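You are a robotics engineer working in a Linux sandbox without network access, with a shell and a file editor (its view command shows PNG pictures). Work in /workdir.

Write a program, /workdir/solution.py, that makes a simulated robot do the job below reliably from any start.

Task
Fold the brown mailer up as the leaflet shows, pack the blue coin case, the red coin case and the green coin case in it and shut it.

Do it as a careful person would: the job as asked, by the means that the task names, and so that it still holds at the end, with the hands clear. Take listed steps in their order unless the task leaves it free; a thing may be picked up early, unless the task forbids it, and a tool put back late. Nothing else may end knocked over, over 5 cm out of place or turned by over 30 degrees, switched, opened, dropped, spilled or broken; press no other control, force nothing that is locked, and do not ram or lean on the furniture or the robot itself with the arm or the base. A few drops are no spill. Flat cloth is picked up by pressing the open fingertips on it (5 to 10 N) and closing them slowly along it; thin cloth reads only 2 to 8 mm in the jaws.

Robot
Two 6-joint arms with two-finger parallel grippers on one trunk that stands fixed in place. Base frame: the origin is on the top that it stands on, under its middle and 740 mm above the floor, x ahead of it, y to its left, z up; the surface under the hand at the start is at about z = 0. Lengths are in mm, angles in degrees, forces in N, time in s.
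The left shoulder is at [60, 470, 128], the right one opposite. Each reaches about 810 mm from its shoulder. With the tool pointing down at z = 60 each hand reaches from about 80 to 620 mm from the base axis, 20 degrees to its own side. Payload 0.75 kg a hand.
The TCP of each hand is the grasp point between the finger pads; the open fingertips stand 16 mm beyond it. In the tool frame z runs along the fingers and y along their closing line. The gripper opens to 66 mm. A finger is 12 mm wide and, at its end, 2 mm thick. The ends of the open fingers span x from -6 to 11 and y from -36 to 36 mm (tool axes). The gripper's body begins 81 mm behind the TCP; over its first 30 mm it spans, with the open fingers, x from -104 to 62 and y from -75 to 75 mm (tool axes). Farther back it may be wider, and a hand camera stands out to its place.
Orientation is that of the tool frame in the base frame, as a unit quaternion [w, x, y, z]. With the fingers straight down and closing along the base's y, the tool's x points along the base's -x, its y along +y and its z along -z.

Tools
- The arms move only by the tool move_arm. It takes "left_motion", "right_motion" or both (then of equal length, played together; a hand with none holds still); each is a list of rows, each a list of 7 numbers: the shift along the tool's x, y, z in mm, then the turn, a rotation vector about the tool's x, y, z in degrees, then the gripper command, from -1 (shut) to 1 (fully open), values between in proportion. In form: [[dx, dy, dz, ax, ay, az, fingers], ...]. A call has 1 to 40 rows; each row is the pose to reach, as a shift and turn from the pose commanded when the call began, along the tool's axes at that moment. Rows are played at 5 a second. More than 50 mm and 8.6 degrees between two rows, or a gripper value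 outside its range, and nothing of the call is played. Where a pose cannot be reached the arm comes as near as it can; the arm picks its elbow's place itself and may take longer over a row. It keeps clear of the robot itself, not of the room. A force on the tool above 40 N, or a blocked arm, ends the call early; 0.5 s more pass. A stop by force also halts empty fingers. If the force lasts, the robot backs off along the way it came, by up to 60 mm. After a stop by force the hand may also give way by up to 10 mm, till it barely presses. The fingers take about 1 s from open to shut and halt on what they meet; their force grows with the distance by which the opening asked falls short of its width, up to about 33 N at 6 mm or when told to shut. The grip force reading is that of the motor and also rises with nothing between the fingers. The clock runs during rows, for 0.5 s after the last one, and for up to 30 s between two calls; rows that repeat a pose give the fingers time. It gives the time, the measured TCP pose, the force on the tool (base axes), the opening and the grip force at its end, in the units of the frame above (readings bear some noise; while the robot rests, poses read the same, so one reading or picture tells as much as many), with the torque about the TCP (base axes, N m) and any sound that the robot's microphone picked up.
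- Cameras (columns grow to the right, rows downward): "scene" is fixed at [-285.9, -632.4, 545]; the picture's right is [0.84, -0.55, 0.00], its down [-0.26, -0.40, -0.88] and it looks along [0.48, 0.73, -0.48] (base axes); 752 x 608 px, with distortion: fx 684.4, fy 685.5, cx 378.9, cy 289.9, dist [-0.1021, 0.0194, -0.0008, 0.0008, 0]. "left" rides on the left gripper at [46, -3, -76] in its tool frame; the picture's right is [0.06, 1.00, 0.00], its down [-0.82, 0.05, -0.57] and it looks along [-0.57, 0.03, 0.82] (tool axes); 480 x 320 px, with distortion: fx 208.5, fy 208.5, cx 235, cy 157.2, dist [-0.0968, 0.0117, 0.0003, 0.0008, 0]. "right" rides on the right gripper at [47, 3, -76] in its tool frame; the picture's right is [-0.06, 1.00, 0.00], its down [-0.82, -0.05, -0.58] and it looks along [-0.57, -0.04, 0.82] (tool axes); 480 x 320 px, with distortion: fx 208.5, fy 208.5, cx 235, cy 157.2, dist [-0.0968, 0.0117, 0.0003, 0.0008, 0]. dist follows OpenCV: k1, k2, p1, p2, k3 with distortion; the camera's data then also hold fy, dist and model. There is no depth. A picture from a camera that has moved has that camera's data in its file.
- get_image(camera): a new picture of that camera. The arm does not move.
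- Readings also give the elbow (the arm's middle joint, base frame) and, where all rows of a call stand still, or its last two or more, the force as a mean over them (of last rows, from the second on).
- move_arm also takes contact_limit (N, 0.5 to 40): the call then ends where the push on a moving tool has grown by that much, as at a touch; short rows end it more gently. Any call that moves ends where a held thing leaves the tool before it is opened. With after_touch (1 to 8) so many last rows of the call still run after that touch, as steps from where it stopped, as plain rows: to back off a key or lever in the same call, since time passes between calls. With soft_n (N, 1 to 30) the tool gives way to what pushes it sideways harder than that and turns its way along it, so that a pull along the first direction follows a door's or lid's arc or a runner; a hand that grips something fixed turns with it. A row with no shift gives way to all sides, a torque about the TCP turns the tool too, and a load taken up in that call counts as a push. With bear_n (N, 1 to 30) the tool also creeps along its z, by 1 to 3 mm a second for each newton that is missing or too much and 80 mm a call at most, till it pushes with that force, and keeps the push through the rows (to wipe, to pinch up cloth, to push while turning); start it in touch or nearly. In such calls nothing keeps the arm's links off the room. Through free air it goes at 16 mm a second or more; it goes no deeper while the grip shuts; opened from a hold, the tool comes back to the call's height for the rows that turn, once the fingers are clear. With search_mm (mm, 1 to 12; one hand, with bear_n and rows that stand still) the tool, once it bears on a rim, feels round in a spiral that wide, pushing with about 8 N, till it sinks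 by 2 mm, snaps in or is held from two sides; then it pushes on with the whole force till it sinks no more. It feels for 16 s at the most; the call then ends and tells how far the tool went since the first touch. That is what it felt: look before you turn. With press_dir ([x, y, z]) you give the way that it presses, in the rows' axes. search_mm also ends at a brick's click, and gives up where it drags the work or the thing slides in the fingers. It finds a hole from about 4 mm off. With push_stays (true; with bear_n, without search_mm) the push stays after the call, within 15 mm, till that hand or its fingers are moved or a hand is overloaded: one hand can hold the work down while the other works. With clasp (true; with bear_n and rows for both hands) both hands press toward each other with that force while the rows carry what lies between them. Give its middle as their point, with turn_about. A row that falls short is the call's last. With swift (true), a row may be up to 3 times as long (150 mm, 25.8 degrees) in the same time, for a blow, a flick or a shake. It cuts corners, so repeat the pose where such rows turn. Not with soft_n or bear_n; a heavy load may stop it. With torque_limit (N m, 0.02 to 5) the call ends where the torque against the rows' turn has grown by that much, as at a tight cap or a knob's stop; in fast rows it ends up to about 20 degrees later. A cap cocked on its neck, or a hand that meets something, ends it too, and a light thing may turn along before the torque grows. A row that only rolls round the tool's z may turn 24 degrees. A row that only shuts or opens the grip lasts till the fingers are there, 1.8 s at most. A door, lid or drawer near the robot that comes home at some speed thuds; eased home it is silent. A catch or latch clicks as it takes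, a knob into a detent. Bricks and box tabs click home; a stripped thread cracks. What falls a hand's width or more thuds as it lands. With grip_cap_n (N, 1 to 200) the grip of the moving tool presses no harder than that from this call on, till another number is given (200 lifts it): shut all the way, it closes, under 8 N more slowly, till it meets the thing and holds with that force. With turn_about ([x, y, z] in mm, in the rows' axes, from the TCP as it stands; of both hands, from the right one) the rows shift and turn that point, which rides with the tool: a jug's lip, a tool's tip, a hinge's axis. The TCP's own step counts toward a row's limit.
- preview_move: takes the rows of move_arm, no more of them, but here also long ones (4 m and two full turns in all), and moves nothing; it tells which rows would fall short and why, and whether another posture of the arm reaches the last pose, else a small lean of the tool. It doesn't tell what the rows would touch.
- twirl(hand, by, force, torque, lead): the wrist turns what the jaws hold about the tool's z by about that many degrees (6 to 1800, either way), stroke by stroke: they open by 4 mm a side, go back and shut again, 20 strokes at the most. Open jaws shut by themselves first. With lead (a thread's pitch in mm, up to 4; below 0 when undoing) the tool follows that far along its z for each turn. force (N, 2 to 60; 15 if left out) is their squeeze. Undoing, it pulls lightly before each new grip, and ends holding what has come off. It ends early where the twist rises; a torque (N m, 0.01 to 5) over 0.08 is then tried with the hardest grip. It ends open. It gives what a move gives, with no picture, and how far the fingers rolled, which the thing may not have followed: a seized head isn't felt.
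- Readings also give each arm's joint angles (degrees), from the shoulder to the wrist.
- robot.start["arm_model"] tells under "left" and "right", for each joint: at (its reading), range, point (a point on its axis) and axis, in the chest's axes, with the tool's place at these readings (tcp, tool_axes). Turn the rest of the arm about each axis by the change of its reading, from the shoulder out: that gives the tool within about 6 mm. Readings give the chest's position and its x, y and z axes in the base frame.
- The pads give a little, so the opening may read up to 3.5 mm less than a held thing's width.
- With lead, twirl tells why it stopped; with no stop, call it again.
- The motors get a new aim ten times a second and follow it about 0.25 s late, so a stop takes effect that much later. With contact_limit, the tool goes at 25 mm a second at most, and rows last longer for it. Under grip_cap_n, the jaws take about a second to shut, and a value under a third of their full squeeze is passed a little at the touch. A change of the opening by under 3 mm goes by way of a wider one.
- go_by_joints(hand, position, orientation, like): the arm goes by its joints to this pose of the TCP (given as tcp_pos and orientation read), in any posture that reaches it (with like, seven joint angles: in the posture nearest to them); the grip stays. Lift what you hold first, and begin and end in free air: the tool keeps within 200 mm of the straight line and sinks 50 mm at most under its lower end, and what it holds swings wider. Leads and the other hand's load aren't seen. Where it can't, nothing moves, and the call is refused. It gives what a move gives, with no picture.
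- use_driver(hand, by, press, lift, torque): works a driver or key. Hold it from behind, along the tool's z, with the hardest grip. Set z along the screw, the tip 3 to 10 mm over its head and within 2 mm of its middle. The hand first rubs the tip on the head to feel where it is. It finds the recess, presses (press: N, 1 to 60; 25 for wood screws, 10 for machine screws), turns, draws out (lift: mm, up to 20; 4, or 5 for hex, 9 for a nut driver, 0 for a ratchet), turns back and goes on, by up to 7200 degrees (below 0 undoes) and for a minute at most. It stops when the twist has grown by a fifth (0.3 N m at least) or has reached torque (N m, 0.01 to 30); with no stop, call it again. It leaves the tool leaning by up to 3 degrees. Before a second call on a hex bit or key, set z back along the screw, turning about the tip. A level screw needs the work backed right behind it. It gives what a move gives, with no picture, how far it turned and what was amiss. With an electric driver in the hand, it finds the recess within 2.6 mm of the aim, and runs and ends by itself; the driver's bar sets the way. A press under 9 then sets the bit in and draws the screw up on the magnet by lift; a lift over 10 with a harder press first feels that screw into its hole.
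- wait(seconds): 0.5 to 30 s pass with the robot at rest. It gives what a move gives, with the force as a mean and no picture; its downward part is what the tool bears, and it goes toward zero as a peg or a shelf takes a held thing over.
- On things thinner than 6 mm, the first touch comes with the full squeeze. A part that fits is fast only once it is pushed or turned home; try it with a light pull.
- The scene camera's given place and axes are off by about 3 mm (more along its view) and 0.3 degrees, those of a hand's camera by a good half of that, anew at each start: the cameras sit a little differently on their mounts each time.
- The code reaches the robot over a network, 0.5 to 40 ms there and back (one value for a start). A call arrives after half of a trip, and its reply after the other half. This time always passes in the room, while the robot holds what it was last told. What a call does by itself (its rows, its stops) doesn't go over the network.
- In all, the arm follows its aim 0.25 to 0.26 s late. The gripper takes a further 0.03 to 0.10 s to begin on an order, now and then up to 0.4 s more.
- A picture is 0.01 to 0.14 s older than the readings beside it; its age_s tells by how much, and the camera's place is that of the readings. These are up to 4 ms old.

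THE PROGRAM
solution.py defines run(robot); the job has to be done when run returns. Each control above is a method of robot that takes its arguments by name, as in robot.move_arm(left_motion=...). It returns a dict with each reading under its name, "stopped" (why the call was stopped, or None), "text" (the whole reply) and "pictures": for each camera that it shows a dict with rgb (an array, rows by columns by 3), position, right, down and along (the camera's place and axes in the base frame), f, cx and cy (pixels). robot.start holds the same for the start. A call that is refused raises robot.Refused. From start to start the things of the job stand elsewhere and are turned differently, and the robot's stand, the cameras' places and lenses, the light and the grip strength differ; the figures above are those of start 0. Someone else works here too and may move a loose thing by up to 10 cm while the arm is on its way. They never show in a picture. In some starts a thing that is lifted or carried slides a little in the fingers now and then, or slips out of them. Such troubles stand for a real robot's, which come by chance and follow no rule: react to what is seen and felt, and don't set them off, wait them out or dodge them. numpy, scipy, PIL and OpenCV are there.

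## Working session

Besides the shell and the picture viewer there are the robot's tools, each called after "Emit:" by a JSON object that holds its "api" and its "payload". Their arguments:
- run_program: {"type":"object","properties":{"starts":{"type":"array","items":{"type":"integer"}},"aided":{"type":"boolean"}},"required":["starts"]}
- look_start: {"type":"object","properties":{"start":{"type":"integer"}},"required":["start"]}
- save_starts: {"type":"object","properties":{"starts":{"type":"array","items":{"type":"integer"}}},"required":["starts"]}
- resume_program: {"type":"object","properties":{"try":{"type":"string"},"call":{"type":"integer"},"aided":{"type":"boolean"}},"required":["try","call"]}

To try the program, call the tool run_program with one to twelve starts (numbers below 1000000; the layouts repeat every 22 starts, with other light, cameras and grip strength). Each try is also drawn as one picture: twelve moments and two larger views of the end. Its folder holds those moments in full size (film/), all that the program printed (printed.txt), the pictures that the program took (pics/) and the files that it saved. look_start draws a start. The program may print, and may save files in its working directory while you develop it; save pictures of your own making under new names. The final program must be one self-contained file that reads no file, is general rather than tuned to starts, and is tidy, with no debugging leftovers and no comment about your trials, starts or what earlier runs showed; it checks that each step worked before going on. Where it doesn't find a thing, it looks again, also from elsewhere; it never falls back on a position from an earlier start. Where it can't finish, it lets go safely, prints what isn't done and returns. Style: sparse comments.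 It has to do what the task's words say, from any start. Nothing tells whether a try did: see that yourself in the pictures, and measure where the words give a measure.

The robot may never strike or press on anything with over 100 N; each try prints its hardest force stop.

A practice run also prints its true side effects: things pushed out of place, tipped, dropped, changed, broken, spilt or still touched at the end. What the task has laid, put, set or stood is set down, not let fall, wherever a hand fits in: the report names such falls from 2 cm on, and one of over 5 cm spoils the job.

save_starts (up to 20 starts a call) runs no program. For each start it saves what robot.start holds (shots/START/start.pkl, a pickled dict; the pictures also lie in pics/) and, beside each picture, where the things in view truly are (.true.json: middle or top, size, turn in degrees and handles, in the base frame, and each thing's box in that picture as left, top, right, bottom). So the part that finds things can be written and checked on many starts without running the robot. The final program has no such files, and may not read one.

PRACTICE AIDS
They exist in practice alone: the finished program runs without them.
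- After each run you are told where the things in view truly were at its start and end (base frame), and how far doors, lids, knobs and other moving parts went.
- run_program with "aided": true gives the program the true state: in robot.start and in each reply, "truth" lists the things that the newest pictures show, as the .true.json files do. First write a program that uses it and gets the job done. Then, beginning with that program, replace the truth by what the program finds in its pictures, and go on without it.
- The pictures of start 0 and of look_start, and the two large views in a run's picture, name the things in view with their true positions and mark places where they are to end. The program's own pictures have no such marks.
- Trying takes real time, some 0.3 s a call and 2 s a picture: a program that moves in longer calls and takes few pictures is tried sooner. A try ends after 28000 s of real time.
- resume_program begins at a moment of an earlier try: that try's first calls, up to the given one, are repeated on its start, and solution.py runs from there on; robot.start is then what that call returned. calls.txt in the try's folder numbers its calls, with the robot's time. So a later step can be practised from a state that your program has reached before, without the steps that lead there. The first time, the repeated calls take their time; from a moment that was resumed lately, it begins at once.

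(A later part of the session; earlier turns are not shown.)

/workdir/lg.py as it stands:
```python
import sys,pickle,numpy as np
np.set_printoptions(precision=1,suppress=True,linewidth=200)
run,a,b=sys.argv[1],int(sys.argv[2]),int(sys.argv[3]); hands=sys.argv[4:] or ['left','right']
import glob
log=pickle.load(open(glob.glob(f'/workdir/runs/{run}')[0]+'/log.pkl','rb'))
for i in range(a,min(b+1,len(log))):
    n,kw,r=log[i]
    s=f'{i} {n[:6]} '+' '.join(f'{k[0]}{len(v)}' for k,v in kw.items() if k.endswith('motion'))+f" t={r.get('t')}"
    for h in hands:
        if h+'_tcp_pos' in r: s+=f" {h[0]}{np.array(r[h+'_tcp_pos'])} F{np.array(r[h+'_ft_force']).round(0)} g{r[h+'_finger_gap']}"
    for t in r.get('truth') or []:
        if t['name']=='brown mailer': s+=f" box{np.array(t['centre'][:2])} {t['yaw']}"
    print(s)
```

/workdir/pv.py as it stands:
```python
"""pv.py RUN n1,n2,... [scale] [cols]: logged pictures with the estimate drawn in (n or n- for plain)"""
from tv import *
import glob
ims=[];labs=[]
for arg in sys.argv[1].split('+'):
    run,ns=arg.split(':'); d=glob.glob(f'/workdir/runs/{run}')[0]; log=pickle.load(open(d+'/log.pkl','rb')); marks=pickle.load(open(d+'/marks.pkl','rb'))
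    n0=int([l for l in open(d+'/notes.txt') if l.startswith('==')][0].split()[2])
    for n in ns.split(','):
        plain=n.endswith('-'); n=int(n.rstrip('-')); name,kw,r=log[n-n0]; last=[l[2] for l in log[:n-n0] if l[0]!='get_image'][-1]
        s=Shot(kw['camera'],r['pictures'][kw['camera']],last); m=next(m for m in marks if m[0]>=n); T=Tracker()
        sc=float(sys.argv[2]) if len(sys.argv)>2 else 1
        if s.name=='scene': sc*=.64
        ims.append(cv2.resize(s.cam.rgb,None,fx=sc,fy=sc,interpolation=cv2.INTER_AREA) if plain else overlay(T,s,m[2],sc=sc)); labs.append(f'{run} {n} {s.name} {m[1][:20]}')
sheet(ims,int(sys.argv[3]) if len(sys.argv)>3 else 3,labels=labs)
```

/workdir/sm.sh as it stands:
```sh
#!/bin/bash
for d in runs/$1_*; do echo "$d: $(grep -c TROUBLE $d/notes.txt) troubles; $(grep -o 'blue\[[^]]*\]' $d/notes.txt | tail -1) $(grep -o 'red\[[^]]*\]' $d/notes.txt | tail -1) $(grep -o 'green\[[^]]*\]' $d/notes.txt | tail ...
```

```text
truly, at the start (base frame, mm): brown mailer middle [56.0, 194.0, 2.0], turned -108.0 degrees; blue coin case middle [169.0, -271.0, 12.0], turned 46.0 degrees; brown mailer inside top [60.0, 193.0, 3.0], turned -108.0 degrees; red coin case middle [111.0, -208.0, 12.0], turned 38.0 degrees; green coin case middle [54.0, -146.0, 12.0], turned 49.0 degrees; brown mailer tuck flap middle [290.0, 117.0, 2.0], turned to -0.0 degrees (shut 90.0, open 0.0); brown tray middle [460.0, -180.0, 15.0], turned -90.0 degrees; red cloth middle [432.0, 180.0, 10.0], its own corners [[387.0, 373.0, 1.0], [374.0, -13.0, 1.0], [503.0, -13.0, 1.0], [478.0, 375.0, 2.0]], 41% lying open; brown mailer lid middle [215.0, 142.0, 2.0], turned to -0.0 degrees (shut 90.0, open 0.0); brown mailer right lid wing middle [184.0, 43.0, 2.0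], turned to 0.0 degrees (shut 90.0, open 0.0); brown mailer left lid wing middle [248.0, 240.0, 2.0], turned to 0.0 degrees (shut 90.0, open 0.0); ring light middle [465.0, -430.0, 126.0], turned -90.0 degrees; yellow plug middle [248.0, -406.0, 6.0], turned 0.0 degrees; brown mailer back wall middle [136.0, 168.0, 2.0], turned to -0.0 degrees (shut 90.0, open 0.0); leaflet middle [631.0, 162.0, 133.0], turned -88.0 degrees; yellow plug middle [202.0, -406.0, 6.0], turned 0.0 degrees
truly, at the end (base frame, mm): brown mailer middle [197.0, 123.0, 2.0], turned -108.0 degrees; brown mailer back wall middle [250.0, 106.0, 31.0], turned to 88.6 degrees (shut 90.0, open 0.0); brown mailer lid middle [200.0, 123.0, 59.0], turned to 91.8 degrees (shut 90.0, open 0.0); brown mailer tuck flap middle [148.0, 140.0, 33.0], turned to 87.3 degrees (shut 90.0, open 0.0); brown mailer right lid wing middle [174.0, 48.0, 38.0], turned to 98.5 degrees (shut 90.0, open 0.0); brown mailer right wall top middle [169.0, 38.0, 60.0], turned to 79.0 degrees (shut 90.0, open 0.0); brown mailer front wall middle [143.0, 142.0, 30.0], turned to 86.6 degrees (shut 90.0, open 0.0); brown mailer right inner wall middle [170.0, 41.0, 32.0], turned to 100.2 degrees (shut 90.0, open 0.0); brown mailer right outer wall middle [168.0, 35.0, 31.0], turned to 89.6 degrees (shut 90.0, open 0.0); brown mailer left wall top middle [226.0, 209.0, 60.0], turned to 80.3 degrees (shut 90.0, open 0.0); brown mailer right front ear middle [138.0, 48.0, 31.0], turned to 89.5 degrees (shut 90.0, open 0.0); brown mailer left inner wall middle [224.0, 205.0, 32.0], turned to 98.9 degrees (shut 90.0, open 0.0); brown mailer left outer wall middle [227.0, 212.0, 31.0], turned to 89.6 degrees (shut 90.0, open 0.0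); red cloth middle [432.0, 180.0, 10.0], its own corners [[387.0, 373.0, 1.0], [374.0, -13.0, 1.0], [503.0, -13.0, 1.0], [478.0, 375.0, 2.0]], 41% lying open; brown tray middle [460.0, -180.0, 15.0], turned -90.0 degrees; grey goods tray middle [111.0, -208.0, 6.0], turned 43.0 degrees
truly, parts that move: brown mailer tuck flap turns from 90 (shut) to 0 (open) degrees: -0 at the start, -0 to 109 on the way, 87.3 at the end; brown mailer lid turns from 90 (shut) to 0 (open) degrees: -0 at the start, -0.1 to 91.8 on the way, 91.8 at the end; brown mailer right lid wing turns from 90 (shut) to 0 (open) degrees: 0 at the start, -0.1 to 170.1 on the way, 98.5 at the end; brown mailer left lid wing turns from 90 (shut) to 0 (open) degrees: 0 at the start, 0 to 171.7 on the way, 99.3 at the end; brown mailer back wall turns from 90 (shut) to 0 (open) degrees: -0 at the start, -0 to 147.2 on the way, 88.6 at the end; brown mailer right back ear turns from 90 (shut) to 0 (open) degrees: 0 at the start, -26.1 to 155.2 on the way, 89.5 at the end; brown mailer right inner wall turns from 90 (shut) to 0 (open) degrees: 0 at the start, 0 to 119.3 on the way, 100.2 at the end; brown mailer left outer wall turns from 90 (shut) to 0 (open) degrees: -0 at the start, -0 to 90.5 on the way, 89.6 at the end

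start 95: the program ran to its end; ended at 571 s after 418 calls; force stops 1, the hardest at 40 N; side effects: none; picture: runs/066_start95/film.png
truly, at the start (base frame, mm): brown mailer middle [127.0, 150.0, 2.0], turned -85.0 degrees; blue coin case middle [214.0, -195.0, 12.0], turned 118.0 degrees; brown mailer inside top [131.0, 151.0, 3.0], turned -85.0 degrees; red coin case middle [137.0, -232.0, 12.0], turned 110.0 degrees; green coin case middle [60.0, -268.0, 12.0], turned 121.0 degrees; brown mailer right lid wing middle [305.0, 63.0, 2.0], turned to -0.0 degrees (shut 90.0, open 0.0); brown mailer right back ear middle [221.0, 44.0, 2.0], turned to -0.0 degrees (shut 90.0, open 0.0); brown mailer lid middle [294.0, 166.0, 2.0], turned to 0.4 degrees (shut 90.0, open 0.0); brown mailer back wall middle [212.0, 158.0, 2.0], turned to 0.2 degrees (shut 90.0, open 0.0); brown mailer right outer wall middle [139.0, 28.0, 2.0], turned to 0.0 degrees (shut 90.0, open 0.0); brown mailer tuck flap middle [373.0, 173.0, 3.0], turned to 0.1 degrees (shut 90.0, open 0.0); brown mailer right wall top middle [142.0, -4.0, 2.0], turned to -0.0 degrees (shut 90.0, open 0.0); red cloth middle [432.0, 130.0, 10.0], its own corners [[385.0, 322.0, 1.0], [374.0, -63.0, 1.0], [503.0, -63.0, 1.0], [478.0, 325.0, 2.0]], 41% lying open; brown tray middle [460.0, -230.0, 15.0], turned -90.0 degrees; brown mailer right inner wall middle [145.0, -35.0, 2.0], turned to -0.0 degrees (shut 90.0, open 0.0); grey goods tray middle [137.0, -232.0, 6.0], turned 115.0 degrees
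truly, at the end (base frame, mm): brown mailer middle [201.0, 126.0, 2.0], turned -108.0 degrees; brown mailer back wall middle [255.0, 109.0, 31.0], turned to 88.4 degrees (shut 90.0, open 0.0); brown mailer lid middle [204.0, 125.0, 60.0], turned to 91.2 degrees (shut 90.0, open 0.0); brown mailer right back ear middle [204.0, 31.0, 30.0], turned to 89.5 degrees (shut 90.0, open 0.0); brown mailer tuck flap middle [152.0, 142.0, 35.0], turned to 87.7 degrees (shut 90.0, open 0.0); brown mailer right lid wing middle [179.0, 51.0, 39.0], turned to 99.3 degrees (shut 90.0, open 0.0); brown mailer front wall middle [146.0, 144.0, 30.0], turned to 86.6 degrees (shut 90.0, open 0.0); brown mailer right wall top middle [173.0, 40.0, 60.0], turned to 80.2 degrees (shut 90.0, open 0.0); brown mailer right inner wall middle [175.0, 44.0, 32.0], turned to 99.0 degrees (shut 90.0, open 0.0); brown mailer right outer wall middle [172.0, 37.0, 31.0], turned to 89.6 degrees (shut 90.0, open 0.0); brown mailer left wall top middle [229.0, 212.0, 60.0], turned to 82.3 degrees (shut 90.0, open 0.0); brown mailer right front ear middle [142.0, 50.0, 31.0], turned to 89.5 degrees (shut 90.0, open 0.0); brown mailer left inner wall middle [227.0, 209.0, 32.0], turned to 96.9 degrees (shut 90.0, open 0.0); red cloth middle [433.0, 132.0, 9.0], its own corners [[373.0, 317.0, 4.0], [370.0, -32.0, 1.0], [502.0, -63.0, 1.0], [477.0, 324.0, 2.0]], 42% lying open; brown mailer left outer wall middle [230.0, 215.0, 31.0], turned to 89.5 degrees (shut 90.0, open 0.0); leaflet middle [629.0, 137.0, 133.0], turned -90.0 degrees
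truly, parts that move: brown mailer right lid wing turns from 90 (shut) to 0 (open) degrees: -0 at the start, -0 to 171.4 on the way, 99.3 at the end; brown mailer right back ear turns from 90 (shut) to 0 (open) degrees: -0 at the start, -29.4 to 153.3 on the way, 89.5 at the end; brown mailer lid turns from 90 (shut) to 0 (open) degrees: 0.4 at the start, -0.1 to 91.2 on the way, 91.2 at the end; brown mailer back wall turns from 90 (shut) to 0 (open) degrees: 0.2 at the start, 0 to 148.6 on the way, 88.4 at the end; brown mailer right outer wall turns from 90 (shut) to 0 (open) degrees: 0 at the start, -0.2 to 90.6 on the way, 89.6 at the end; brown mailer tuck flap turns from 90 (shut) to 0 (open) degrees: 0.1 at the start, -1 to 110.4 on the way, 87.7 at the end; brown mailer right wall top turns from 90 (shut) to 0 (open) degrees: -0 at the start, -0.1 to 94 on the way, 80.2 at the end; brown mailer right inner wall turns from 90 (shut) to 0 (open) degrees: -0 at the start, -0 to 118.9 on the way, 99 at the end
Letting go: stopped in row 7 (right hand): the force on the tool passed its limit at 40 N (the readings are from after the stop); the commanded pose is now the measured one.

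start 104: the program ran to its end; ended at 675 s after 485 calls; force stops 0; side effects: none; picture: runs/066_start104/film.png
truly, at the start (base frame, mm): brown mailer middle [129.0, 183.0, 2.0], turned -99.0 degrees; blue coin case middle [196.0, -314.0, 12.0], turned 24.0 degrees; red coin case middle [166.0, -235.0, 12.0], turned 16.0 degrees; green coin case middle [135.0, -155.0, 12.0], turned 27.0 degrees; brown tray middle [460.0, -230.0, 15.0], turned -90.0 degrees; brown mailer right lid wing middle [280.0, 55.0, 2.0], turned to -0.0 degrees (shut 90.0, open 0.0); brown mailer right back ear middle [194.0, 57.0, 2.0], turned to -0.0 degrees (shut 90.0, open 0.0); brown mailer lid middle [295.0, 158.0, 2.0], turned to 0.4 degrees (shut 90.0, open 0.0); grey goods tray middle [166.0, -235.0, 6.0], turned 21.0 degrees; brown mailer tuck flap middle [373.0, 146.0, 3.0], turned to 0.1 degrees (shut 90.0, open 0.0); brown mailer back wall middle [213.0, 170.0, 2.0], turned to 0.2 degrees (shut 90.0, open 0.0); red cloth middle [431.0, 130.0, 10.0], its own corners [[387.0, 323.0, 1.0], [374.0, -62.0, 1.0], [503.0, -63.0, 1.0], [478.0, 325.0, 2.0]], 41% lying open; brown mailer right outer wall middle [111.0, 62.0, 2.0], turned to 0.0 degrees (shut 90.0, open 0.0); brown mailer right wall top middle [106.0, 30.0, 2.0], turned to -0.0 degrees (shut 90.0, open 0.0); brown mailer right inner wall middle [101.0, -2.0, 2.0], turned to -0.0 degrees (shut 90.0, open 0.0); ring light middle [465.0, -480.0, 126.0], turned -90.0 degrees
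truly, at the end (base frame, mm): brown mailer middle [205.0, 126.0, 2.0], turned -104.0 degrees; blue coin case middle [217.0, 159.0, 11.0], turned 164.0 degrees; red coin case middle [201.0, 98.0, 11.0], turned 167.0 degrees; green coin case middle [210.0, 128.0, 27.0], turned -13.0 degrees; brown mailer right lid wing middle [197.0, 21.0, 100.0], turned to -2.1 degrees (shut 90.0, open 0.0); brown mailer right wall top middle [183.0, 38.0, 59.0], turned to 92.8 degrees (shut 90.0, open 0.0); brown mailer right outer wall middle [183.0, 35.0, 31.0], turned to 89.5 degrees (shut 90.0, open 0.0); grey goods tray middle [166.0, -235.0, 6.0], turned 21.0 degrees; brown mailer right front ear middle [151.0, 46.0, 31.0], turned to 89.5 degrees (shut 90.0, open 0.0); brown mailer tuck flap middle [162.0, 136.0, 130.0], turned to 63.4 degrees (shut 90.0, open 0.0); brown mailer lid middle [222.0, 121.0, 99.0], turned to 42.2 degrees (shut 90.0, open 0.0); brown mailer back wall middle [258.0, 112.0, 31.0], turned to 91.3 degrees (shut 90.0, open 0.0); brown mailer left lid wing middle [225.0, 201.0, 85.0], turned to 99.4 degrees (shut 90.0, open 0.0); brown mailer left wall top middle [227.0, 213.0, 60.0], turned to 82.2 degrees (shut 90.0, open 0.0); brown mailer left front ear middle [194.0, 221.0, 31.0], turned to 89.5 degrees (shut 90.0, open 0.0); brown mailer front wall middle [149.0, 140.0, 30.0], turned to 84.9 degrees (shut 90.0, open 0.0)
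truly, parts that move: brown mailer right lid wing turns from 90 (shut) to 0 (open) degrees: -0 at the start, -18.5 to 20.7 on the way, -2.1 at the end; brown mailer right back ear turns from 90 (shut) to 0 (open) degrees: -0 at the start, -27.8 to 158.2 on the way, 89.5 at the end; brown mailer lid turns from 90 (shut) to 0 (open) degrees: 0.4 at the start, 0.1 to 76.7 on the way, 42.2 at the end; brown mailer tuck flap turns from 90 (shut) to 0 (open) degrees: 0.1 at the start, -1.4 to 115.1 on the way, 63.4 at the end; brown mailer back wall turns from 90 (shut) to 0 (open) degrees: 0.2 at the start, 0 to 148.2 on the way, 91.3 at the end; brown mailer right outer wall turns from 90 (shut) to 0 (open) degrees: 0 at the start, -0.2 to 90.5 on the way, 89.5 at the end; brown mailer right wall top turns from 90 (shut) to 0 (open) degrees: -0 at the start, -0.1 to 93.9 on the way, 92.8 at the end; brown mailer right inner wall turns from 90 (shut) to 0 (open) degrees: -0 at the start, -0.1 to 118.7 on the way, 86.5 at the end
Letting go: stopped in row 3 (left hand): the held thing left the tool; the commanded pose is now the measured one.
Letting go: the right arm cannot reach [ 291.   90.   45. -187.   42.  -25.].
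Letting go: the right arm cannot reach [ 290.   90.   45. -187.   42.  -25.].
Letting go: the right arm cannot reach [ 291.   90.   45. -187.   42.  -25.].
GAVE UP shutting_the_lid

start 105: the program ran to its end; ended at 573 s after 404 calls; force stops 0; side effects: none; picture: runs/066_start105/film.png
truly, at the start (base frame, mm): brown mailer middle [136.0, 144.0, 2.0], turned -104.0 degrees; blue coin case middle [247.0, -248.0, 12.0], turned 97.0 degrees; brown mailer inside top [140.0, 143.0, 3.0], turned -104.0 degrees; red coin case middle [162.0, -253.0, 12.0], turned 89.0 degrees; green coin case middle [77.0, -258.0, 12.0], turned 100.0 degrees; brown mailer tuck flap middle [376.0, 86.0, 3.0], turned to 0.1 degrees (shut 90.0, open 0.0); red cloth middle [432.0, 80.0, 10.0], its own corners [[387.0, 273.0, 1.0], [374.0, -113.0, 1.0], [503.0, -113.0, 1.0], [478.0, 275.0, 2.0]], 41% lying open; brown mailer right lid wing middle [276.0, 4.0, 2.0], turned to -0.0 degrees (shut 90.0, open 0.0); brown mailer lid middle [299.0, 105.0, 2.0], turned to 0.4 degrees (shut 90.0, open 0.0); brown mailer back wall middle [219.0, 124.0, 2.0], turned to 0.2 degrees (shut 90.0, open 0.0); brown mailer right back ear middle [190.0, 13.0, 2.0], turned to -0.0 degrees (shut 90.0, open 0.0); brown mailer left lid wing middle [324.0, 205.0, 2.0], turned to -0.0 degrees (shut 90.0, open 0.0); leaflet middle [621.0, 97.0, 133.0], turned -87.0 degrees; brown mailer left back ear middle [244.0, 236.0, 2.0], turned to -0.0 degrees (shut 90.0, open 0.0); brown mailer right outer wall middle [108.0, 25.0, 2.0], turned to 0.0 degrees (shut 90.0, open 0.0); brown mailer right wall top middle [100.0, -7.0, 2.0], turned to -0.0 degrees (shut 90.0, open 0.0)
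truly, at the end (base frame, mm): brown mailer middle [201.0, 124.0, 2.0], turned -109.0 degrees; brown mailer back wall middle [254.0, 106.0, 31.0], turned to 88.3 degrees (shut 90.0, open 0.0); brown mailer lid middle [204.0, 123.0, 57.0], turned to 93.8 degrees (shut 90.0, open 0.0); brown mailer right back ear middle [202.0, 29.0, 30.0], turned to 89.5 degrees (shut 90.0, open 0.0); brown mailer tuck flap middle [152.0, 141.0, 30.0], turned to 85.3 degrees (shut 90.0, open 0.0); brown mailer front wall middle [146.0, 143.0, 30.0], turned to 86.2 degrees (shut 90.0, open 0.0); brown mailer right lid wing middle [179.0, 49.0, 37.0], turned to 99.6 degrees (shut 90.0, open 0.0); brown mailer right wall top middle [172.0, 39.0, 60.0], turned to 79.5 degrees (shut 90.0, open 0.0); brown mailer right inner wall middle [173.0, 42.0, 32.0], turned to 99.6 degrees (shut 90.0, open 0.0); brown mailer left wall top middle [229.0, 210.0, 60.0], turned to 80.4 degrees (shut 90.0, open 0.0); brown mailer right outer wall middle [171.0, 36.0, 31.0], turned to 89.6 degrees (shut 90.0, open 0.0); brown mailer right front ear middle [140.0, 49.0, 31.0], turned to 89.5 degrees (shut 90.0, open 0.0); brown mailer left inner wall middle [228.0, 206.0, 32.0], turned to 98.8 degrees (shut 90.0, open 0.0); brown mailer left outer wall middle [230.0, 213.0, 31.0], turned to 89.6 degrees (shut 90.0, open 0.0); red cloth middle [455.0, 80.0, 10.0], its own corners [[404.0, 231.0, 2.0], [344.0, -69.0, 1.0], [500.0, -116.0, 1.0], [506.0, 265.0, 3.0]], 41% lying open; white push cap middle [350.0, 362.0, 7.0], turned 90.0 degrees
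truly, parts that move: brown mailer tuck flap turns from 90 (shut) to 0 (open) degrees: 0.1 at the start, -0.8 to 110.6 on the way, 85.3 at the end; brown mailer right lid wing turns from 90 (shut) to 0 (open) degrees: -0 at the start, -0.2 to 172 on the way, 99.6 at the end; brown mailer lid turns from 90 (shut) to 0 (open) degrees: 0.4 at the start, 0.1 to 93.8 on the way, 93.8 at the end; brown mailer back wall turns from 90 (shut) to 0 (open) degrees: 0.2 at the start, 0 to 148 on the way, 88.3 at the end; brown mailer right back ear turns from 90 (shut) to 0 (open) degrees: -0 at the start, -27.8 to 156.9 on the way, 89.5 at the end; brown mailer left lid wing turns from 90 (shut) to 0 (open) degrees: -0 at the start, -0 to 171.3 on the way, 99.1 at the end; brown mailer left back ear turns from 90 (shut) to 0 (open) degrees: -0 at the start, -11.3 to 152.9 on the way, 89.5 at the end; brown mailer right outer wall turns from 90 (shut) to 0 (open) degrees: 0 at the start, -0.1 to 90.5 on the way, 89.6 at the end
```

```bash
cd /workdir; ./sm.sh 066 | cut -c1-260; sed -n '/== blue_coin_case/,$p' runs/066_start78/notes.txt | cut -c1-210
```

```text
runs/066_start104: 4 troubles; blue[4 34 11 -3 0] red[ 4 -28 11 0 0] green[5 4 27 0 0]; clicks 4; weak 2;    # 423 stopped in row 3 (left hand): the held thing left the tool; the commanded pose is now the measured on|
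runs/066_start105: 0 troubles; blue[-1 38 11 -1 0] red[-0 -26 11 2 0] green[1 4 27 0 0]; clicks 4; weak 1; 
runs/066_start78: 4 troubles;   ; clicks 4; weak 1;    # 303 stopped in row 11 (right hand): the held thing left the tool; the commanded pose is now the measured |
runs/066_start79: 0 troubles; blue[3 34 11 -3 0] red[ 1 -26 11 -1 0] green[ 1 0 28 -90 1]; clicks 4; weak 1; 
runs/066_start80: 2 troubles; blue[7 31 11 -1 0] red[ 1 -29 11 0 0] green[ 2 1 27 -89 0]; clicks 4; weak 1;    # 256 stopped in row 9 (right hand): the held thing left the tool; the commanded pose is now the measured o|
runs/066_start81: 1 troubles; blue[-0 29 11 -1 0] red[ 2 -30 11 0 0] green[1 -3 27 0 0]; clicks 4; weak 1; 
runs/066_start82: 4 troubles;   ; clicks 0; weak 0;    # 106 stopped in row 2 (left hand): the held thing left the tool; the commanded pose is now the measured on|
runs/066_start83: 1 troubles; blue[2 32 11 -2 0] red[ 1 -26 11 1 0] green[1 2 27 1 0]; clicks 4; weak 1;    # 288 stopped in row 5 (right hand): the force on the tool passed its limit at 46 N (the readings are from |
runs/066_start84: 1 troubles; blue[2 27 11 -1 0] red[ 1 -30 11 0 0] green[ 1 -3 27 -90 0]; clicks 4; weak 0; 
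runs/066_start85: 5 troubles;   ; clicks 2; weak 0;    # 176 left hand out of reach, approached as far as the arm can: row 4 (row 4: the arm would meet the robot'|   # 183 left hand out of reach, approached as far as the arm can: row 1 (row 1: the arm would me
runs/066_start89: 0 troubles; blue[1 31 11 -1 0] red[ 2 -29 11 0 0] green[-0 2 27 0 0]; clicks 4; weak 1; 
runs/066_start95: 1 troubles; blue[-2 36 11 0 0] red[ 3 -26 11 0 0] green[3 3 27 0 0]; clicks 4; weak 1;    # 25 stopped in row 7 (right hand): the force on the tool passed its limit at 40 N (the readings are from a|
== blue_coin_case 217 287.3 586
[223] to_packing<pack [151 127 61] d[6.2 -0.2 0.7] back=86 q=220/0.69 
[227]   case blue [  60.5 -148.    90. ] ([56.0, -153.0, 12.0], -89.0)
[229]   case blue [  61.5 -151.5   90. ] ([56.0, -153.0, 12.0], -89.0) 0.88 0.42
      room 10.0 10.0
[231]   case blue [  63.  -151.5   91. ] ([56.0, -153.0, 12.0], -89.0) 0.9 0.44
      room 10.0 10.0
TROUBLE Stuck('the right hand did not get hold') <lambda>:1573 pack:1394 pick:1384 pinch:836
[236] trouble [151 127 61] d[6.2 -0.2 0.7] | l miss[0.9 -0.5 5.4] F[-2 -1 0] g66.1 | r miss[-1.7 -1.3 -0.2] F[-0 -0 8] g49.4
[246] find_box [151 126 60] d[5.8 -1.2 0.3] q=119/0.70  25 18 24 13 14
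[250]   case blue [  61.5 -148.    90. ] ([57.0, -152.0, 12.0], -89.0)
[252]   case blue [  63. -151.   92.] ([57.0, -152.0, 12.0], -89.0) 0.87 0.42
      room 10.0 10.0
[254]   case blue [  63.5 -150.5   91. ] ([57.0, -152.0, 12.0], -89.0) 0.9 0.43
      room 10.0 10.0
TROUBLE Stuck('the right hand did not get hold') <lambda>:1573 pack:1394 pick:1384 pinch:836
[259] trouble [151 126 60] d[5.8 -1.2 0.3] | r miss[-1.4 -1.3 -1.4] F[1 0 6] g49.1
[269] find_box [151 125 60] d[5.7 -2 0.2] q=133/0.69  27 23 20 10 21
[273]   case blue [  62.5 -148.    92. ] ([58.0, -152.0, 12.0], -89.0)
[275]   case blue [  64. -152.   91.] ([58.0, -152.0, 12.0], -89.0) 0.87 0.4
      room 10.0 10.0
[277]   case blue [  64.  -150.5   92. ] ([58.0, -152.0, 12.0], -89.0) 0.9 0.43
      room 10.0 10.0
TROUBLE Stuck('the right hand did not get hold') <lambda>:1573 pack:1394 pick:1384 pinch:836
[282] trouble [151 125 60] d[5.7 -2 0.2] | r miss[-1.5 -1.5 -1.2] F[0 -1 6] g49.0
[292] find_box [151 126 61] d[5.7 -1.1 0.9] q=118/0.73  26 24 23 26 17
[296]   case blue [  63.  -146.5   92. ] ([59.0, -152.0, 12.0], -88.0)
[298]   case blue [  64.5 -151.5   92. ] ([59.0, -152.0, 12.0], -88.0) 0.88 0.42
      room 10.0 10.0
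[300]   case blue [  65. -151.   92.] ([59.0, -152.0, 12.0], -88.0) 0.9 0.44
      room 10.0 10.0
   # 303 stopped in row 11 (right hand): the held thing left the tool; the commanded pose is now the measured one
TROUBLE Stuck('stopped in row 11 (right hand): the held thing left the tool; the commanded pose is now the measured one') <lambda>:1573 pack:1396 follow:650 play:648
[306] trouble [151 126 61] d[5.7 -1.1 0.9] | r miss[0 0 0] F[8 -1 -1] g0.0
While withdrawing, the right arm cannot reach [ 238. -113.  139.   50.    1.  -15.].
GAVE UP blue_coin_case
```

```bash
cd /workdir && sed -n '/== left_back_ear/,$p' runs/066_start85/notes.txt | cut -c1-210 | head -34
```

```text
== left_back_ear 163 226.4 469
[168] take_side<hold_for_left_side<left_back_ear [131 167 49] d[-6.9 0.4 0 ] q=117/0.74 
[172] take_side<hold_for_left_side<left_back_ear [133 167 49] d[-6.6 0.6 -0.8] back=86!83 q=48/0.73 
   # 176 left hand out of reach, approached as far as the arm can: row 4 (row 4: the arm would meet the robot's body; short by 4.0 mm and 0.0 degrees)
TROUBLE Stuck('out of reach') left_back_ear:1211 ear:1168 travel:652 play:648
[179] trouble [105 162 64] d[-7 3 0] | l miss[0 0 0] F[-3 1 4] g0.1 | r miss[0.4 -1.6 -0.1] F[2 1 15] g8.2
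   # 183 left hand out of reach, approached as far as the arm can: row 1 (row 1: the arm would meet the robot's body; short by 21.0 mm and 2.0 degrees)
While withdrawing, out of reach.
[189] find_box [106 162 63] d[-6.1 2.5 -0.8] Lbe=-12!94 tuck=1!-2 q=152/0.70  30 7 20 25 -0 27 13 24 1 7 28 15 25 5 24
== left_front_ear 190 264.1 537
[193] take_side<hold_for_left_side<left_front_ear [105 160 63] d[-6.5 1.3 -0.7] Lbe=-12!95 tuck=1!-2 q=116/0.69 
[197] take_side<hold_for_left_side<left_front_ear [108 160 64] d[-6.2 1.7 -0.5] q=48/0.72 
[200] ear<left_front_ear [107 160 64] d[-6.6 1.5 -0.3] q=115/0.69 
[203] front ear held [107 160 64] d[-7.6 1.5 -0.3] Lfe=170 | l miss[1.1 -0.3 -0.2] F[-4 0 -2] g0.0 | r miss[1.8 -0.9 0.1] F[-2 -0 10] g8.4
[206] check<ear<left_front_ear [108 162 64] d[-7.5 2.8 -0.1] Lbe=-12!95 Lfe=97!89 q=174/0.56  19 20 19
== left_wall 206 287.0 583
[208] raise_flap<roll_wall<side_wall<left_wall [107 162 64] d[-7.5 3.4 -0.2] Rtop=80!77 q=154/0.58 
[213] raise_flap<roll_wall<side_wall<left_wall [108 160 64] d[-6.7 3.9 -0.4] Lbe=-12!93 Lfe=97!91 Linner=3 Louter=7 Ltop=3 q=160/0.55 
[216] raise_flap<roll_wall<side_wall<left_wall [111 158 63] d[-4.4 2.4 -0.7] tilt 1 Lfe=97!91 Linner=12!6 Louter=78!84 Ltop=14!7 q=177/0.62  29 16
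[216] flap up [111 158 63] | l miss[0.6 1.5 0.3] F[1 3 -3] g30.2 | r miss[-0.5 -2.4 -0.2] F[-8 -4 8] g8.4
[218] rolled [111 158 63] d[-4.4 2.4 -0.7] Louter=86 Ltop=74 | l miss[0.5 0.3 -0.2] F[7 3 1] g28.6 | r miss[-0.5 -2.2 -0.2] F[-8 -3 8] g8.4
[220] astride [111 158 63] d[-4.4 2.4 -0.7] Linner=5 Louter=48 Ltop=78 | l miss[0.1 0.7 -0.5] F[-9 -3 1] g64.3 | r miss[-0.4 -1.9 -0.2] F[-7 -3 9] g8.4
   # 221 stopped in row 6 (left hand): the force on the tool passed its limit at 45 N (the readings are from after the stop); the commanded pose is now the measured one
TROUBLE Stuck('stopped in row 6 (left hand): the force on the tool passed its limit at 45 N (the readings are from after the stop); the commanded pose is now the measured one') left_wall:1307 side_wall:1281 rol
[224] trouble [111 158 63] d[-4.4 2.4 -0.7] Lbe=-25 Lfe=94 Linner=4 Ltop=107 | l miss[0 0 0] F[6 2 1] g47.3 | r miss[-0.3 -2.1 -0.1] F[-3 -2 -2] g8.4
[234] find_box [120 154 65] d[-4.4 1.8 -0.7] Lbe=-25!94 Lfe=94!90 Linner=2!102 Louter=43!92 Ltop=59!82 q=117/0.67  21 21 18 18 19 22 23 10 16 20 22 17 17 -4 17
[238] take_side<hold_for_left_side<left_wall [118 154 66] d[-6.3 2.2 -0.5] Lbe=-25!95 Lfe=94!91 Linner=2!103 Louter=43!93 Ltop=59!83 q=110/0.68 
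[242] take_side<hold_for_left_side<left_wall [120 153 66] d[-6.2 2 -0.3] Lfe=94!91 Linner=2!103 Louter=43!93 Ltop=59!83 q=50/0.75 
   # 246 stopped in row 5 (left hand): the force on the tool passed its limit at 66 N (the readings are from after the stop); the commanded pose is now the measured one
TROUBLE Stuck('stopped in row 5 (left hand): the force on the tool passed its limit at 66 N (the readings are from after the stop); the commanded pose is now the measured one') left_wall:1307 side_wall:1285 fol
[249] trouble [105 162 64] d[-5 3 0] Lbe=-28 Lfe=98 Linner=46 Louter=58 Ltop=71 | l miss[0 0 0] F[4 2 1] g20.5 | r miss[-0.7 0.5 -0.3] F[-3 -0 -1] g8.4
[259] find_box [113 159 65] d[-5.1 3.1 -0.7] Lbe=-25!95 Lfe=97!91 Linner=30!97 Louter=43!95 Ltop=59!77 q=111/0.69  23 22 20 20 18 22 18 10 20 16 22 18 19 18 4
[263] take_side<hold_for_left_side<left_wall [112 159 65] d[-6.5 2.7 -0.8] Lbe=-25!95 Lfe=97!91 Linner=30!95 Louter=43!96 Ltop=59!77 q=94/0.71 
[267] take_side<hold_for_left_side<left_wall [114 158 65] d[-7.2 2.2 -0.9] Lfe=97!91 Linner=30!95 Louter=43!96 Ltop=59!77 q=50/0.76 
```

```bash
cd /workdir && python3 pv.py 066_start78:231-,236-,234-,306- 1.4 2; python3 lg.py 066_start78 230 234 right | cut -c1-250;  python3 lg.py 066_start78 300 304 right | cut -c1-250
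```

```text
230 move_a r4 t=305.1 r[  64.4 -167.6   45.2] F[-1.  2.  4.] g63.3 box[145. 127.] -30.0
231 get_im  t=None box[145. 127.] -30.0
232 move_a r5 t=306.9 r[  66.5 -168.7   17.6] F[-0.  2.  4.] g63.3 box[145. 127.] -30.0
233 move_a r5 t=308.8 r[  65.9 -169.    16.9] F[ 0. -0.  8.] g49.4 box[145. 127.] -30.0
234 get_im  t=None box[145. 127.] -30.0
300 get_im  t=None box[145. 127.] -30.0
301 move_a r5 t=408.6 r[  67.9 -167.8   17.5] F[0. 2. 4.] g66.0 box[145. 127.] -30.0
302 move_a r5 t=410.5 r[  67.9 -168.4   16.7] F[-0.  0.  7.] g48.7 box[145. 127.] -30.0
303 move_a r40 t=413.1 r[ 223.2 -125.    45.7] F[ 5.  6. -1.] g0.0 box[145. 127.] -30.0
304 get_im  t=None box[145. 127.] -30.0
```

View /workdir/v/a.png

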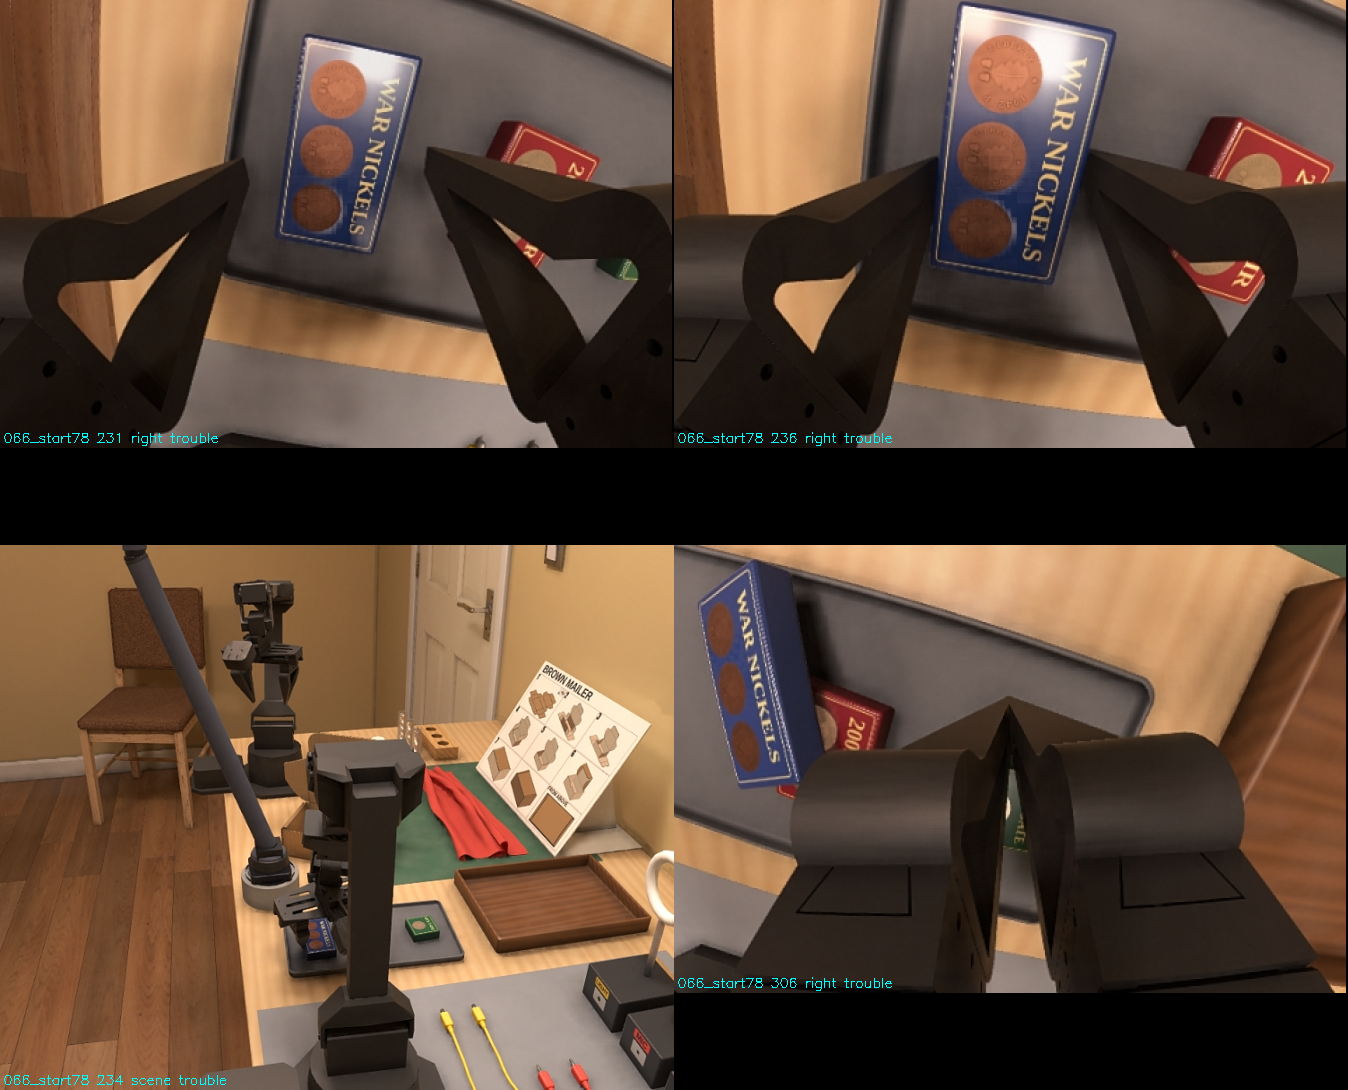

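```bash
cd /workdir && sed -n '/== left_wing/,$p' runs/066_start104/notes.txt | cut -c1-230 | head -24; for s in 81 84 80 83 95; do echo "--- $s"; grep -B4 -A2 TROUBLE runs/066_start$s/notes.txt | cut -c1-230; done
```

```text
== left_wing 359 486.1 1108
[361] take_side<left_wing [149 125 60] d[5.3 -0.6 -0.7] lid=8!11 Rtop=78!82 | l miss[1.2 -0.5 5.3] F[-0 -1 1] g66.0 q=83/0.69 
[365] take_side<left_wing [150 125 60] d[5.1 -0.7 -0.6] lid=8!11 Rinner=102!98 Rtop=78!82 | l miss[1.2 -0.5 5.3] F[-1 -1 -1] g66.0 q=38/0.75 
[370] wing<left_wing [227 151 3] d[5.8 -1.9 -0.5] lid=8!11 Rinner=102!98 Rtop=78!82 q=89/0.68 
[372] wing 90 [227 151 3] d[10.8 -1.9 -3.5] blue[1 35 11 -3 0] Linner=96 Lwing=99 Ltop=83 lid=14 | l miss[-1.1 0.7 -0.4] F[6 4 -1] g59.3 | r miss[-2.1 0.6 -0.4] F[-2 1 11] g8.5
[377] check<wing<left_wing [225 152 4] d[4.7 -0.9 -0.5] back=89 Linner=96!100 Ltop=83!78 lid=6 Rinner=102!98 Rtop=78!82 q=170/0.73  38 31 31
== right_wing 377 513.6 1157
[379] take_side<hold_left_wall<right_wing [225 151 4] d[5.1 -2.1 -0.3] Linner=96!101 Ltop=83!78 Rinner=102!98 Rtop=78!82 q=113/0.70 
[383] take_side<hold_left_wall<right_wing [225 151 4] d[5.2 -2.4 -0.1] Linner=98!101 Ltop=83!78 Rinner=102!98 Rtop=78!82 q=45/0.70 
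[388] wing<right_wing [226 152 4] d[6 -1.3 -0.4] Linner=98!101 Ltop=83!78 q=91/0.68 
[390] wing 90 [226 152 4] d[13 0.7 3.6] blue[5 35 11 -3 0] lid=24 Rinner=95 Rwing=21 Rtop=85 red[-1 -27 11 0 0] | l miss[0.9 1.7 -0.2] F[-5 1 14] g8.7 | r miss[12.4 -4.9 2.1] F[ 1 -13 4] g58.7
[395] check<wing<right_wing [218 149 -1] d[5.1 -1.7 -0 ] blue[2 34 11 -2 0] back=91 Linner=97!100 Ltop=83!78 lid=12!7 Rinner=95!100 Rwing=13!98 Rtop=84!79 q=174/0.48  7 8 10
== tuck 395 542.4 1218
[400] back_the_box<tuck [209 128 -17] d[3.6 -0.8 -1.6] Linner=97!100 Ltop=83!77 lid=12!7 Rwing=13!97 Rtop=84!79 red[ 2 -28 11 0 0] q=91/0.56 
[406] tuck [209 128 -16] d[4.4 -2.2 -1 ] Linner=97!100 Ltop=82!77 lid=12!8 Rinner=95!100 Rwing=13!97 Rtop=84!79 q=91/0.58 
[411] tuck held [209 128 -16] d[4.4 3.8 -3 ] tilt 4 blue[4 34 15 -3 4] lid=3 tuck=101 green[7 4 31 0 4] red[ 5 -28 16 0 4] | l miss[-1.5 -2.8 -0.1] F[-4 3 4] g2.0 | r miss[1.4 -0.7 2.8] F[6 7 -2] g50.0
[414] check<tuck [211 127 -16] d[4.5 1.1 -1.8] blue[4 34 11 -3 0] Ltop=82!77 lid=8 Rinner=95!101 Rwing=13!97 Rtop=84!79 tuck=55!59 green[5 4 27 0 0] red[ 4 -28 11 0 0] | r miss[-1 -0.2 4.2] F[2 7 -3] g50.0 q=109/0.70  24 22 7
== shutting_the_lid 414 573.3 1275
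[417] lower_lid<shut_lid [209 126 -15] d[3.2 -0.5 -0.9] Ltop=82!77 Rinner=95!101 Rwing=13!97 Rtop=84!80 | r miss[-1.1 0.2 5 ] F[2 6 -2] g50.0 q=147/0.69 
[420] lower_lid<shut_lid [210 125 -16] d[2.8 -1.2 -0.5] Ltop=82!78 lid=45!66 Rinner=90!100 Rwing=5!97 Rtop=90!80 tuck=111!103 | r miss[-0.8 0.1 6.1] F[3 5 -2] g50.0 q=173/0.63 
[422] entered [210 125 -16] d[2.8 -1.2 -0.5] lid=57 Rinner=87 Rwing=-3 Rtop=94 tuck=115 | l miss[0 -0.8 2.7] F[-1 1 8] g50.9 | r miss[-0.8 0.1 6.5] F[2 4 -2] g50.0
   # 423 stopped in row 3 (left hand): the held thing left the tool; the commanded pose is now the measured one
TROUBLE Stuck('stopped in row 3 (left hand): the held thing left the tool; the commanded pose is now the measured one') shut_lid:1513 lower_lid:1503 follow:650 play:648
[426] trouble [210 125 -16] d[2.8 -1.2 -0.5] lid=74 Rwing=-17 tuck=106 | l miss[0 0 0] F[1 -1 2] g47.9 | r miss[-0.9 0.6 7.2] F[-4 -10 -1] g50.0
--- 81
[306] take_side<hold_left_wall<right_wing [241 147 3] d[5.1 -6.2 -0.1] Linner=98!101 Ltop=83!78 Rinner=102!98 Rtop=78!81 q=49/0.71 
[311] wing<right_wing [240 147 3] d[4.3 -5.9 -0.5] Linner=98!101 Ltop=83!78 Rbe=90!92 Rtop=78 q=90/0.66 
[313] wing 90 [240 147 3] d[10.3 -4.9 3.5] lid=23 Rwing=34 Rtop=86 | l miss[0.8 1.4 -0.1] F[-4 0 16] g8.5 | r miss[14.4 -7.5 1.9] F[ 1 -14 3] g59.0
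[318] check<wing<right_wing [234 147 -1] d[5.1 -5.1 0.8] back=91!88 Linner=98!100 Ltop=83!78 lid=12!6 Rbe=90!92 Rinner=94!99 Rwing=14!47 Rtop=85!79 q=172/0.51  8 11 10
TROUBLE Stuck('the crease is not folded far enough') right_wing:1446 wing:1427 check:821
[321] trouble [234 147 -1] d[5.1 -5.1 -0.2] | l miss[0.7 1.3 -0.2] F[-1 -1 12] g8.8
[331] find_box [235 147 -1] d[5.2 -4.5 -0 ] back=91!94 Lfe=90!92 Linner=97!101 Ltop=82!78 lid=12!9 Rbe=90!92 Rinner=94!99 Rwing=14!92 Rtop=85!79 tuck=1!-4 q=161/0.70  22 30 2 -5 3 25 23 24 3 -1 26 17 30 -0 2
--- 84
[303] take_side<hold_left_wall<right_wing [229 151 4] d[1.6 -1.1 0.9] Lfe=90!92 Linner=98!101 Lwing=99!96 Ltop=82!77 Rbe=90!86 Rinner=102!98 Rtop=78!82 q=56/0.68 
[308] wing<right_wing [228 152 4] d[1.4 -0.1 0.7] Lfe=90!92 Linner=98!101 Lwing=99!96 Ltop=82!77 lid=6!10 Rbe=90!86 Rtop=78 q=84/0.60 
[310] wing 90 [228 152 4] d[10.4 0.9 6.7] blue[5 27 11 -1 0] lid=21 Rinner=97 Rwing=29 Rtop=82 red[-2 -31 11 0 0] | l miss[0.9 1.8 -0.2] F[-3 0 11] g9.2 | r miss[13 -5.9 2.4] F[ 0 -15 4] g59.6
[315] check<wing<right_wing [219 153 -2] d[1.4 1.6 1.3] blue[2 27 11 -1 0] back=91!89 Lfe=90!93 Linner=98!101 Ltop=82!78 lid=10!14 Rbe=90!86 Rinner=97!100 Rwing=12!30 Rtop=82!79 red[ 1 -30 11 0 0] q=179/0.65  6 22 5
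TROUBLE Stuck('the crease is not folded far enough') right_wing:1446 wing:1427 check:821
[318] trouble [219 153 -2] d[1.4 1.6 1.3] | l miss[1 2.1 -0.4] F[0 0 9] g8.9
[328] find_box [221 152 -2] d[2.4 0.6 1.2] Lfe=90!93 Linner=97!101 Ltop=82!78 Rbe=90!86 Rinner=97!100 Rwing=12!-2 Rtop=82!79 q=159/0.69  24 24 20 22 23 26 24 24 24 26 29 25 25 25 26
--- 80
[228]   case blue [ 215. -128.   98.] ([213.0, -137.0, 12.0], 98.0)
[230]   case blue [ 209.5 -134.5   97. ] ([213.0, -137.0, 12.0], 98.0) 0.8 0.33
      room 10.0 10.0
[232]   case blue [ 202.5 -127.5   81. ] ([188.0, -155.0, 12.0], 97.0) 0.27 -0.04
TROUBLE Stuck('the blue coin case is not where it was') <lambda>:1573 pack:1394 pick:1379
[235] trouble [147 126 61] d[-3.5 1.1 0.6] | r miss[-0.8 0.2 0.3] F[2 -0 3] g63.9
[245] find_box [147 125 61] d[-3.3 0.3 0.9] Rinner=100!95 Rtop=79!84 q=116/0.74  31 22 27 24 27
--
      room 10.0 7.5
[253]   case blue [ 184.5 -153.    97. ] ([188.0, -155.0, 12.0], 97.0) 0.82 0.35
      room 10.0 7.5
   # 256 stopped in row 9 (right hand): the held thing left the tool; the commanded pose is now the measured one
TROUBLE Stuck('stopped in row 9 (right hand): the held thing left the tool; the commanded pose is now the measured one') <lambda>:1573 pack:1396 follow:650 play:648
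[259] trouble [147 125 61] d[-3.3 0.3 0.9] | r miss[0 0 0] F[-8 -2 -0] g0.0
[269] find_box [146 125 61] d[-3.7 -0 0.6] Rinner=100!95 Rtop=79!84 | r miss[0 -0.7 4.4] F[-0 -0 0] g65.9 q=134/0.72  28 19 26 26 18
--- 83
      room 10.0 10.0
[287]   case blue [ 214.5 -226.5   98. ] ([217.0, -227.0, 12.0], 98.0) 0.86 0.47
      room 10.0 10.0
   # 288 stopped in row 5 (right hand): the force on the tool passed its limit at 46 N (the readings are from after the stop); the commanded pose is now the measured one
TROUBLE Stuck('stopped in row 5 (right hand): the force on the tool passed its limit at 46 N (the readings are from after the stop); the commanded pose is now the measured one') <lambda>:1573 pack:1394 pick:1383 follow:650 play:64
[291] trouble [145 128 61] d[1.2 -1.3 -0.4] | l miss[-0.2 -0.7 4.5] F[-1 -1 -1] g65.8 | r miss[0 0 0] F[2 -0 4] g65.7
[301] find_box [146 127 60] d[2.2 -1.8 -0.6] q=118/0.70  26 19 24 -4 23
--- 95
[14] free_of_cloth [124 149 5] d[-3.2 -0.9 0.2] q=181/0.63 
      touch left 0.5 -1.0 [ 0.7 -2.7 12.3]
      touch right 2.8 2.0 [0.3 5.2 7.8]
   # 25 stopped in row 7 (right hand): the force on the tool passed its limit at 40 N (the readings are from after the stop); the commanded pose is now the measured one
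TROUBLE Stuck('stopped in row 7 (right hand): the force on the tool passed its limit at 40 N (the readings are from after the stop); the commanded pose is now the measured one') free_of_cloth:909 draw_blank_out:927 follow:650 play
[28] trouble [124 149 5] d[44.8 -16.9 1.2] | l miss[-0.1 -0.2 0.1] F[2 -2 5] g66.0 | r miss[0 0 0] F[1 14 7] g0.0
[38] find_box [78 165 5] d[-4.5 -0.9 0.6] | r miss[-1.8 -0.8 7.9] F[1 1 2] g63.7 q=191/0.64  28 -4 -6 -6 -21
```

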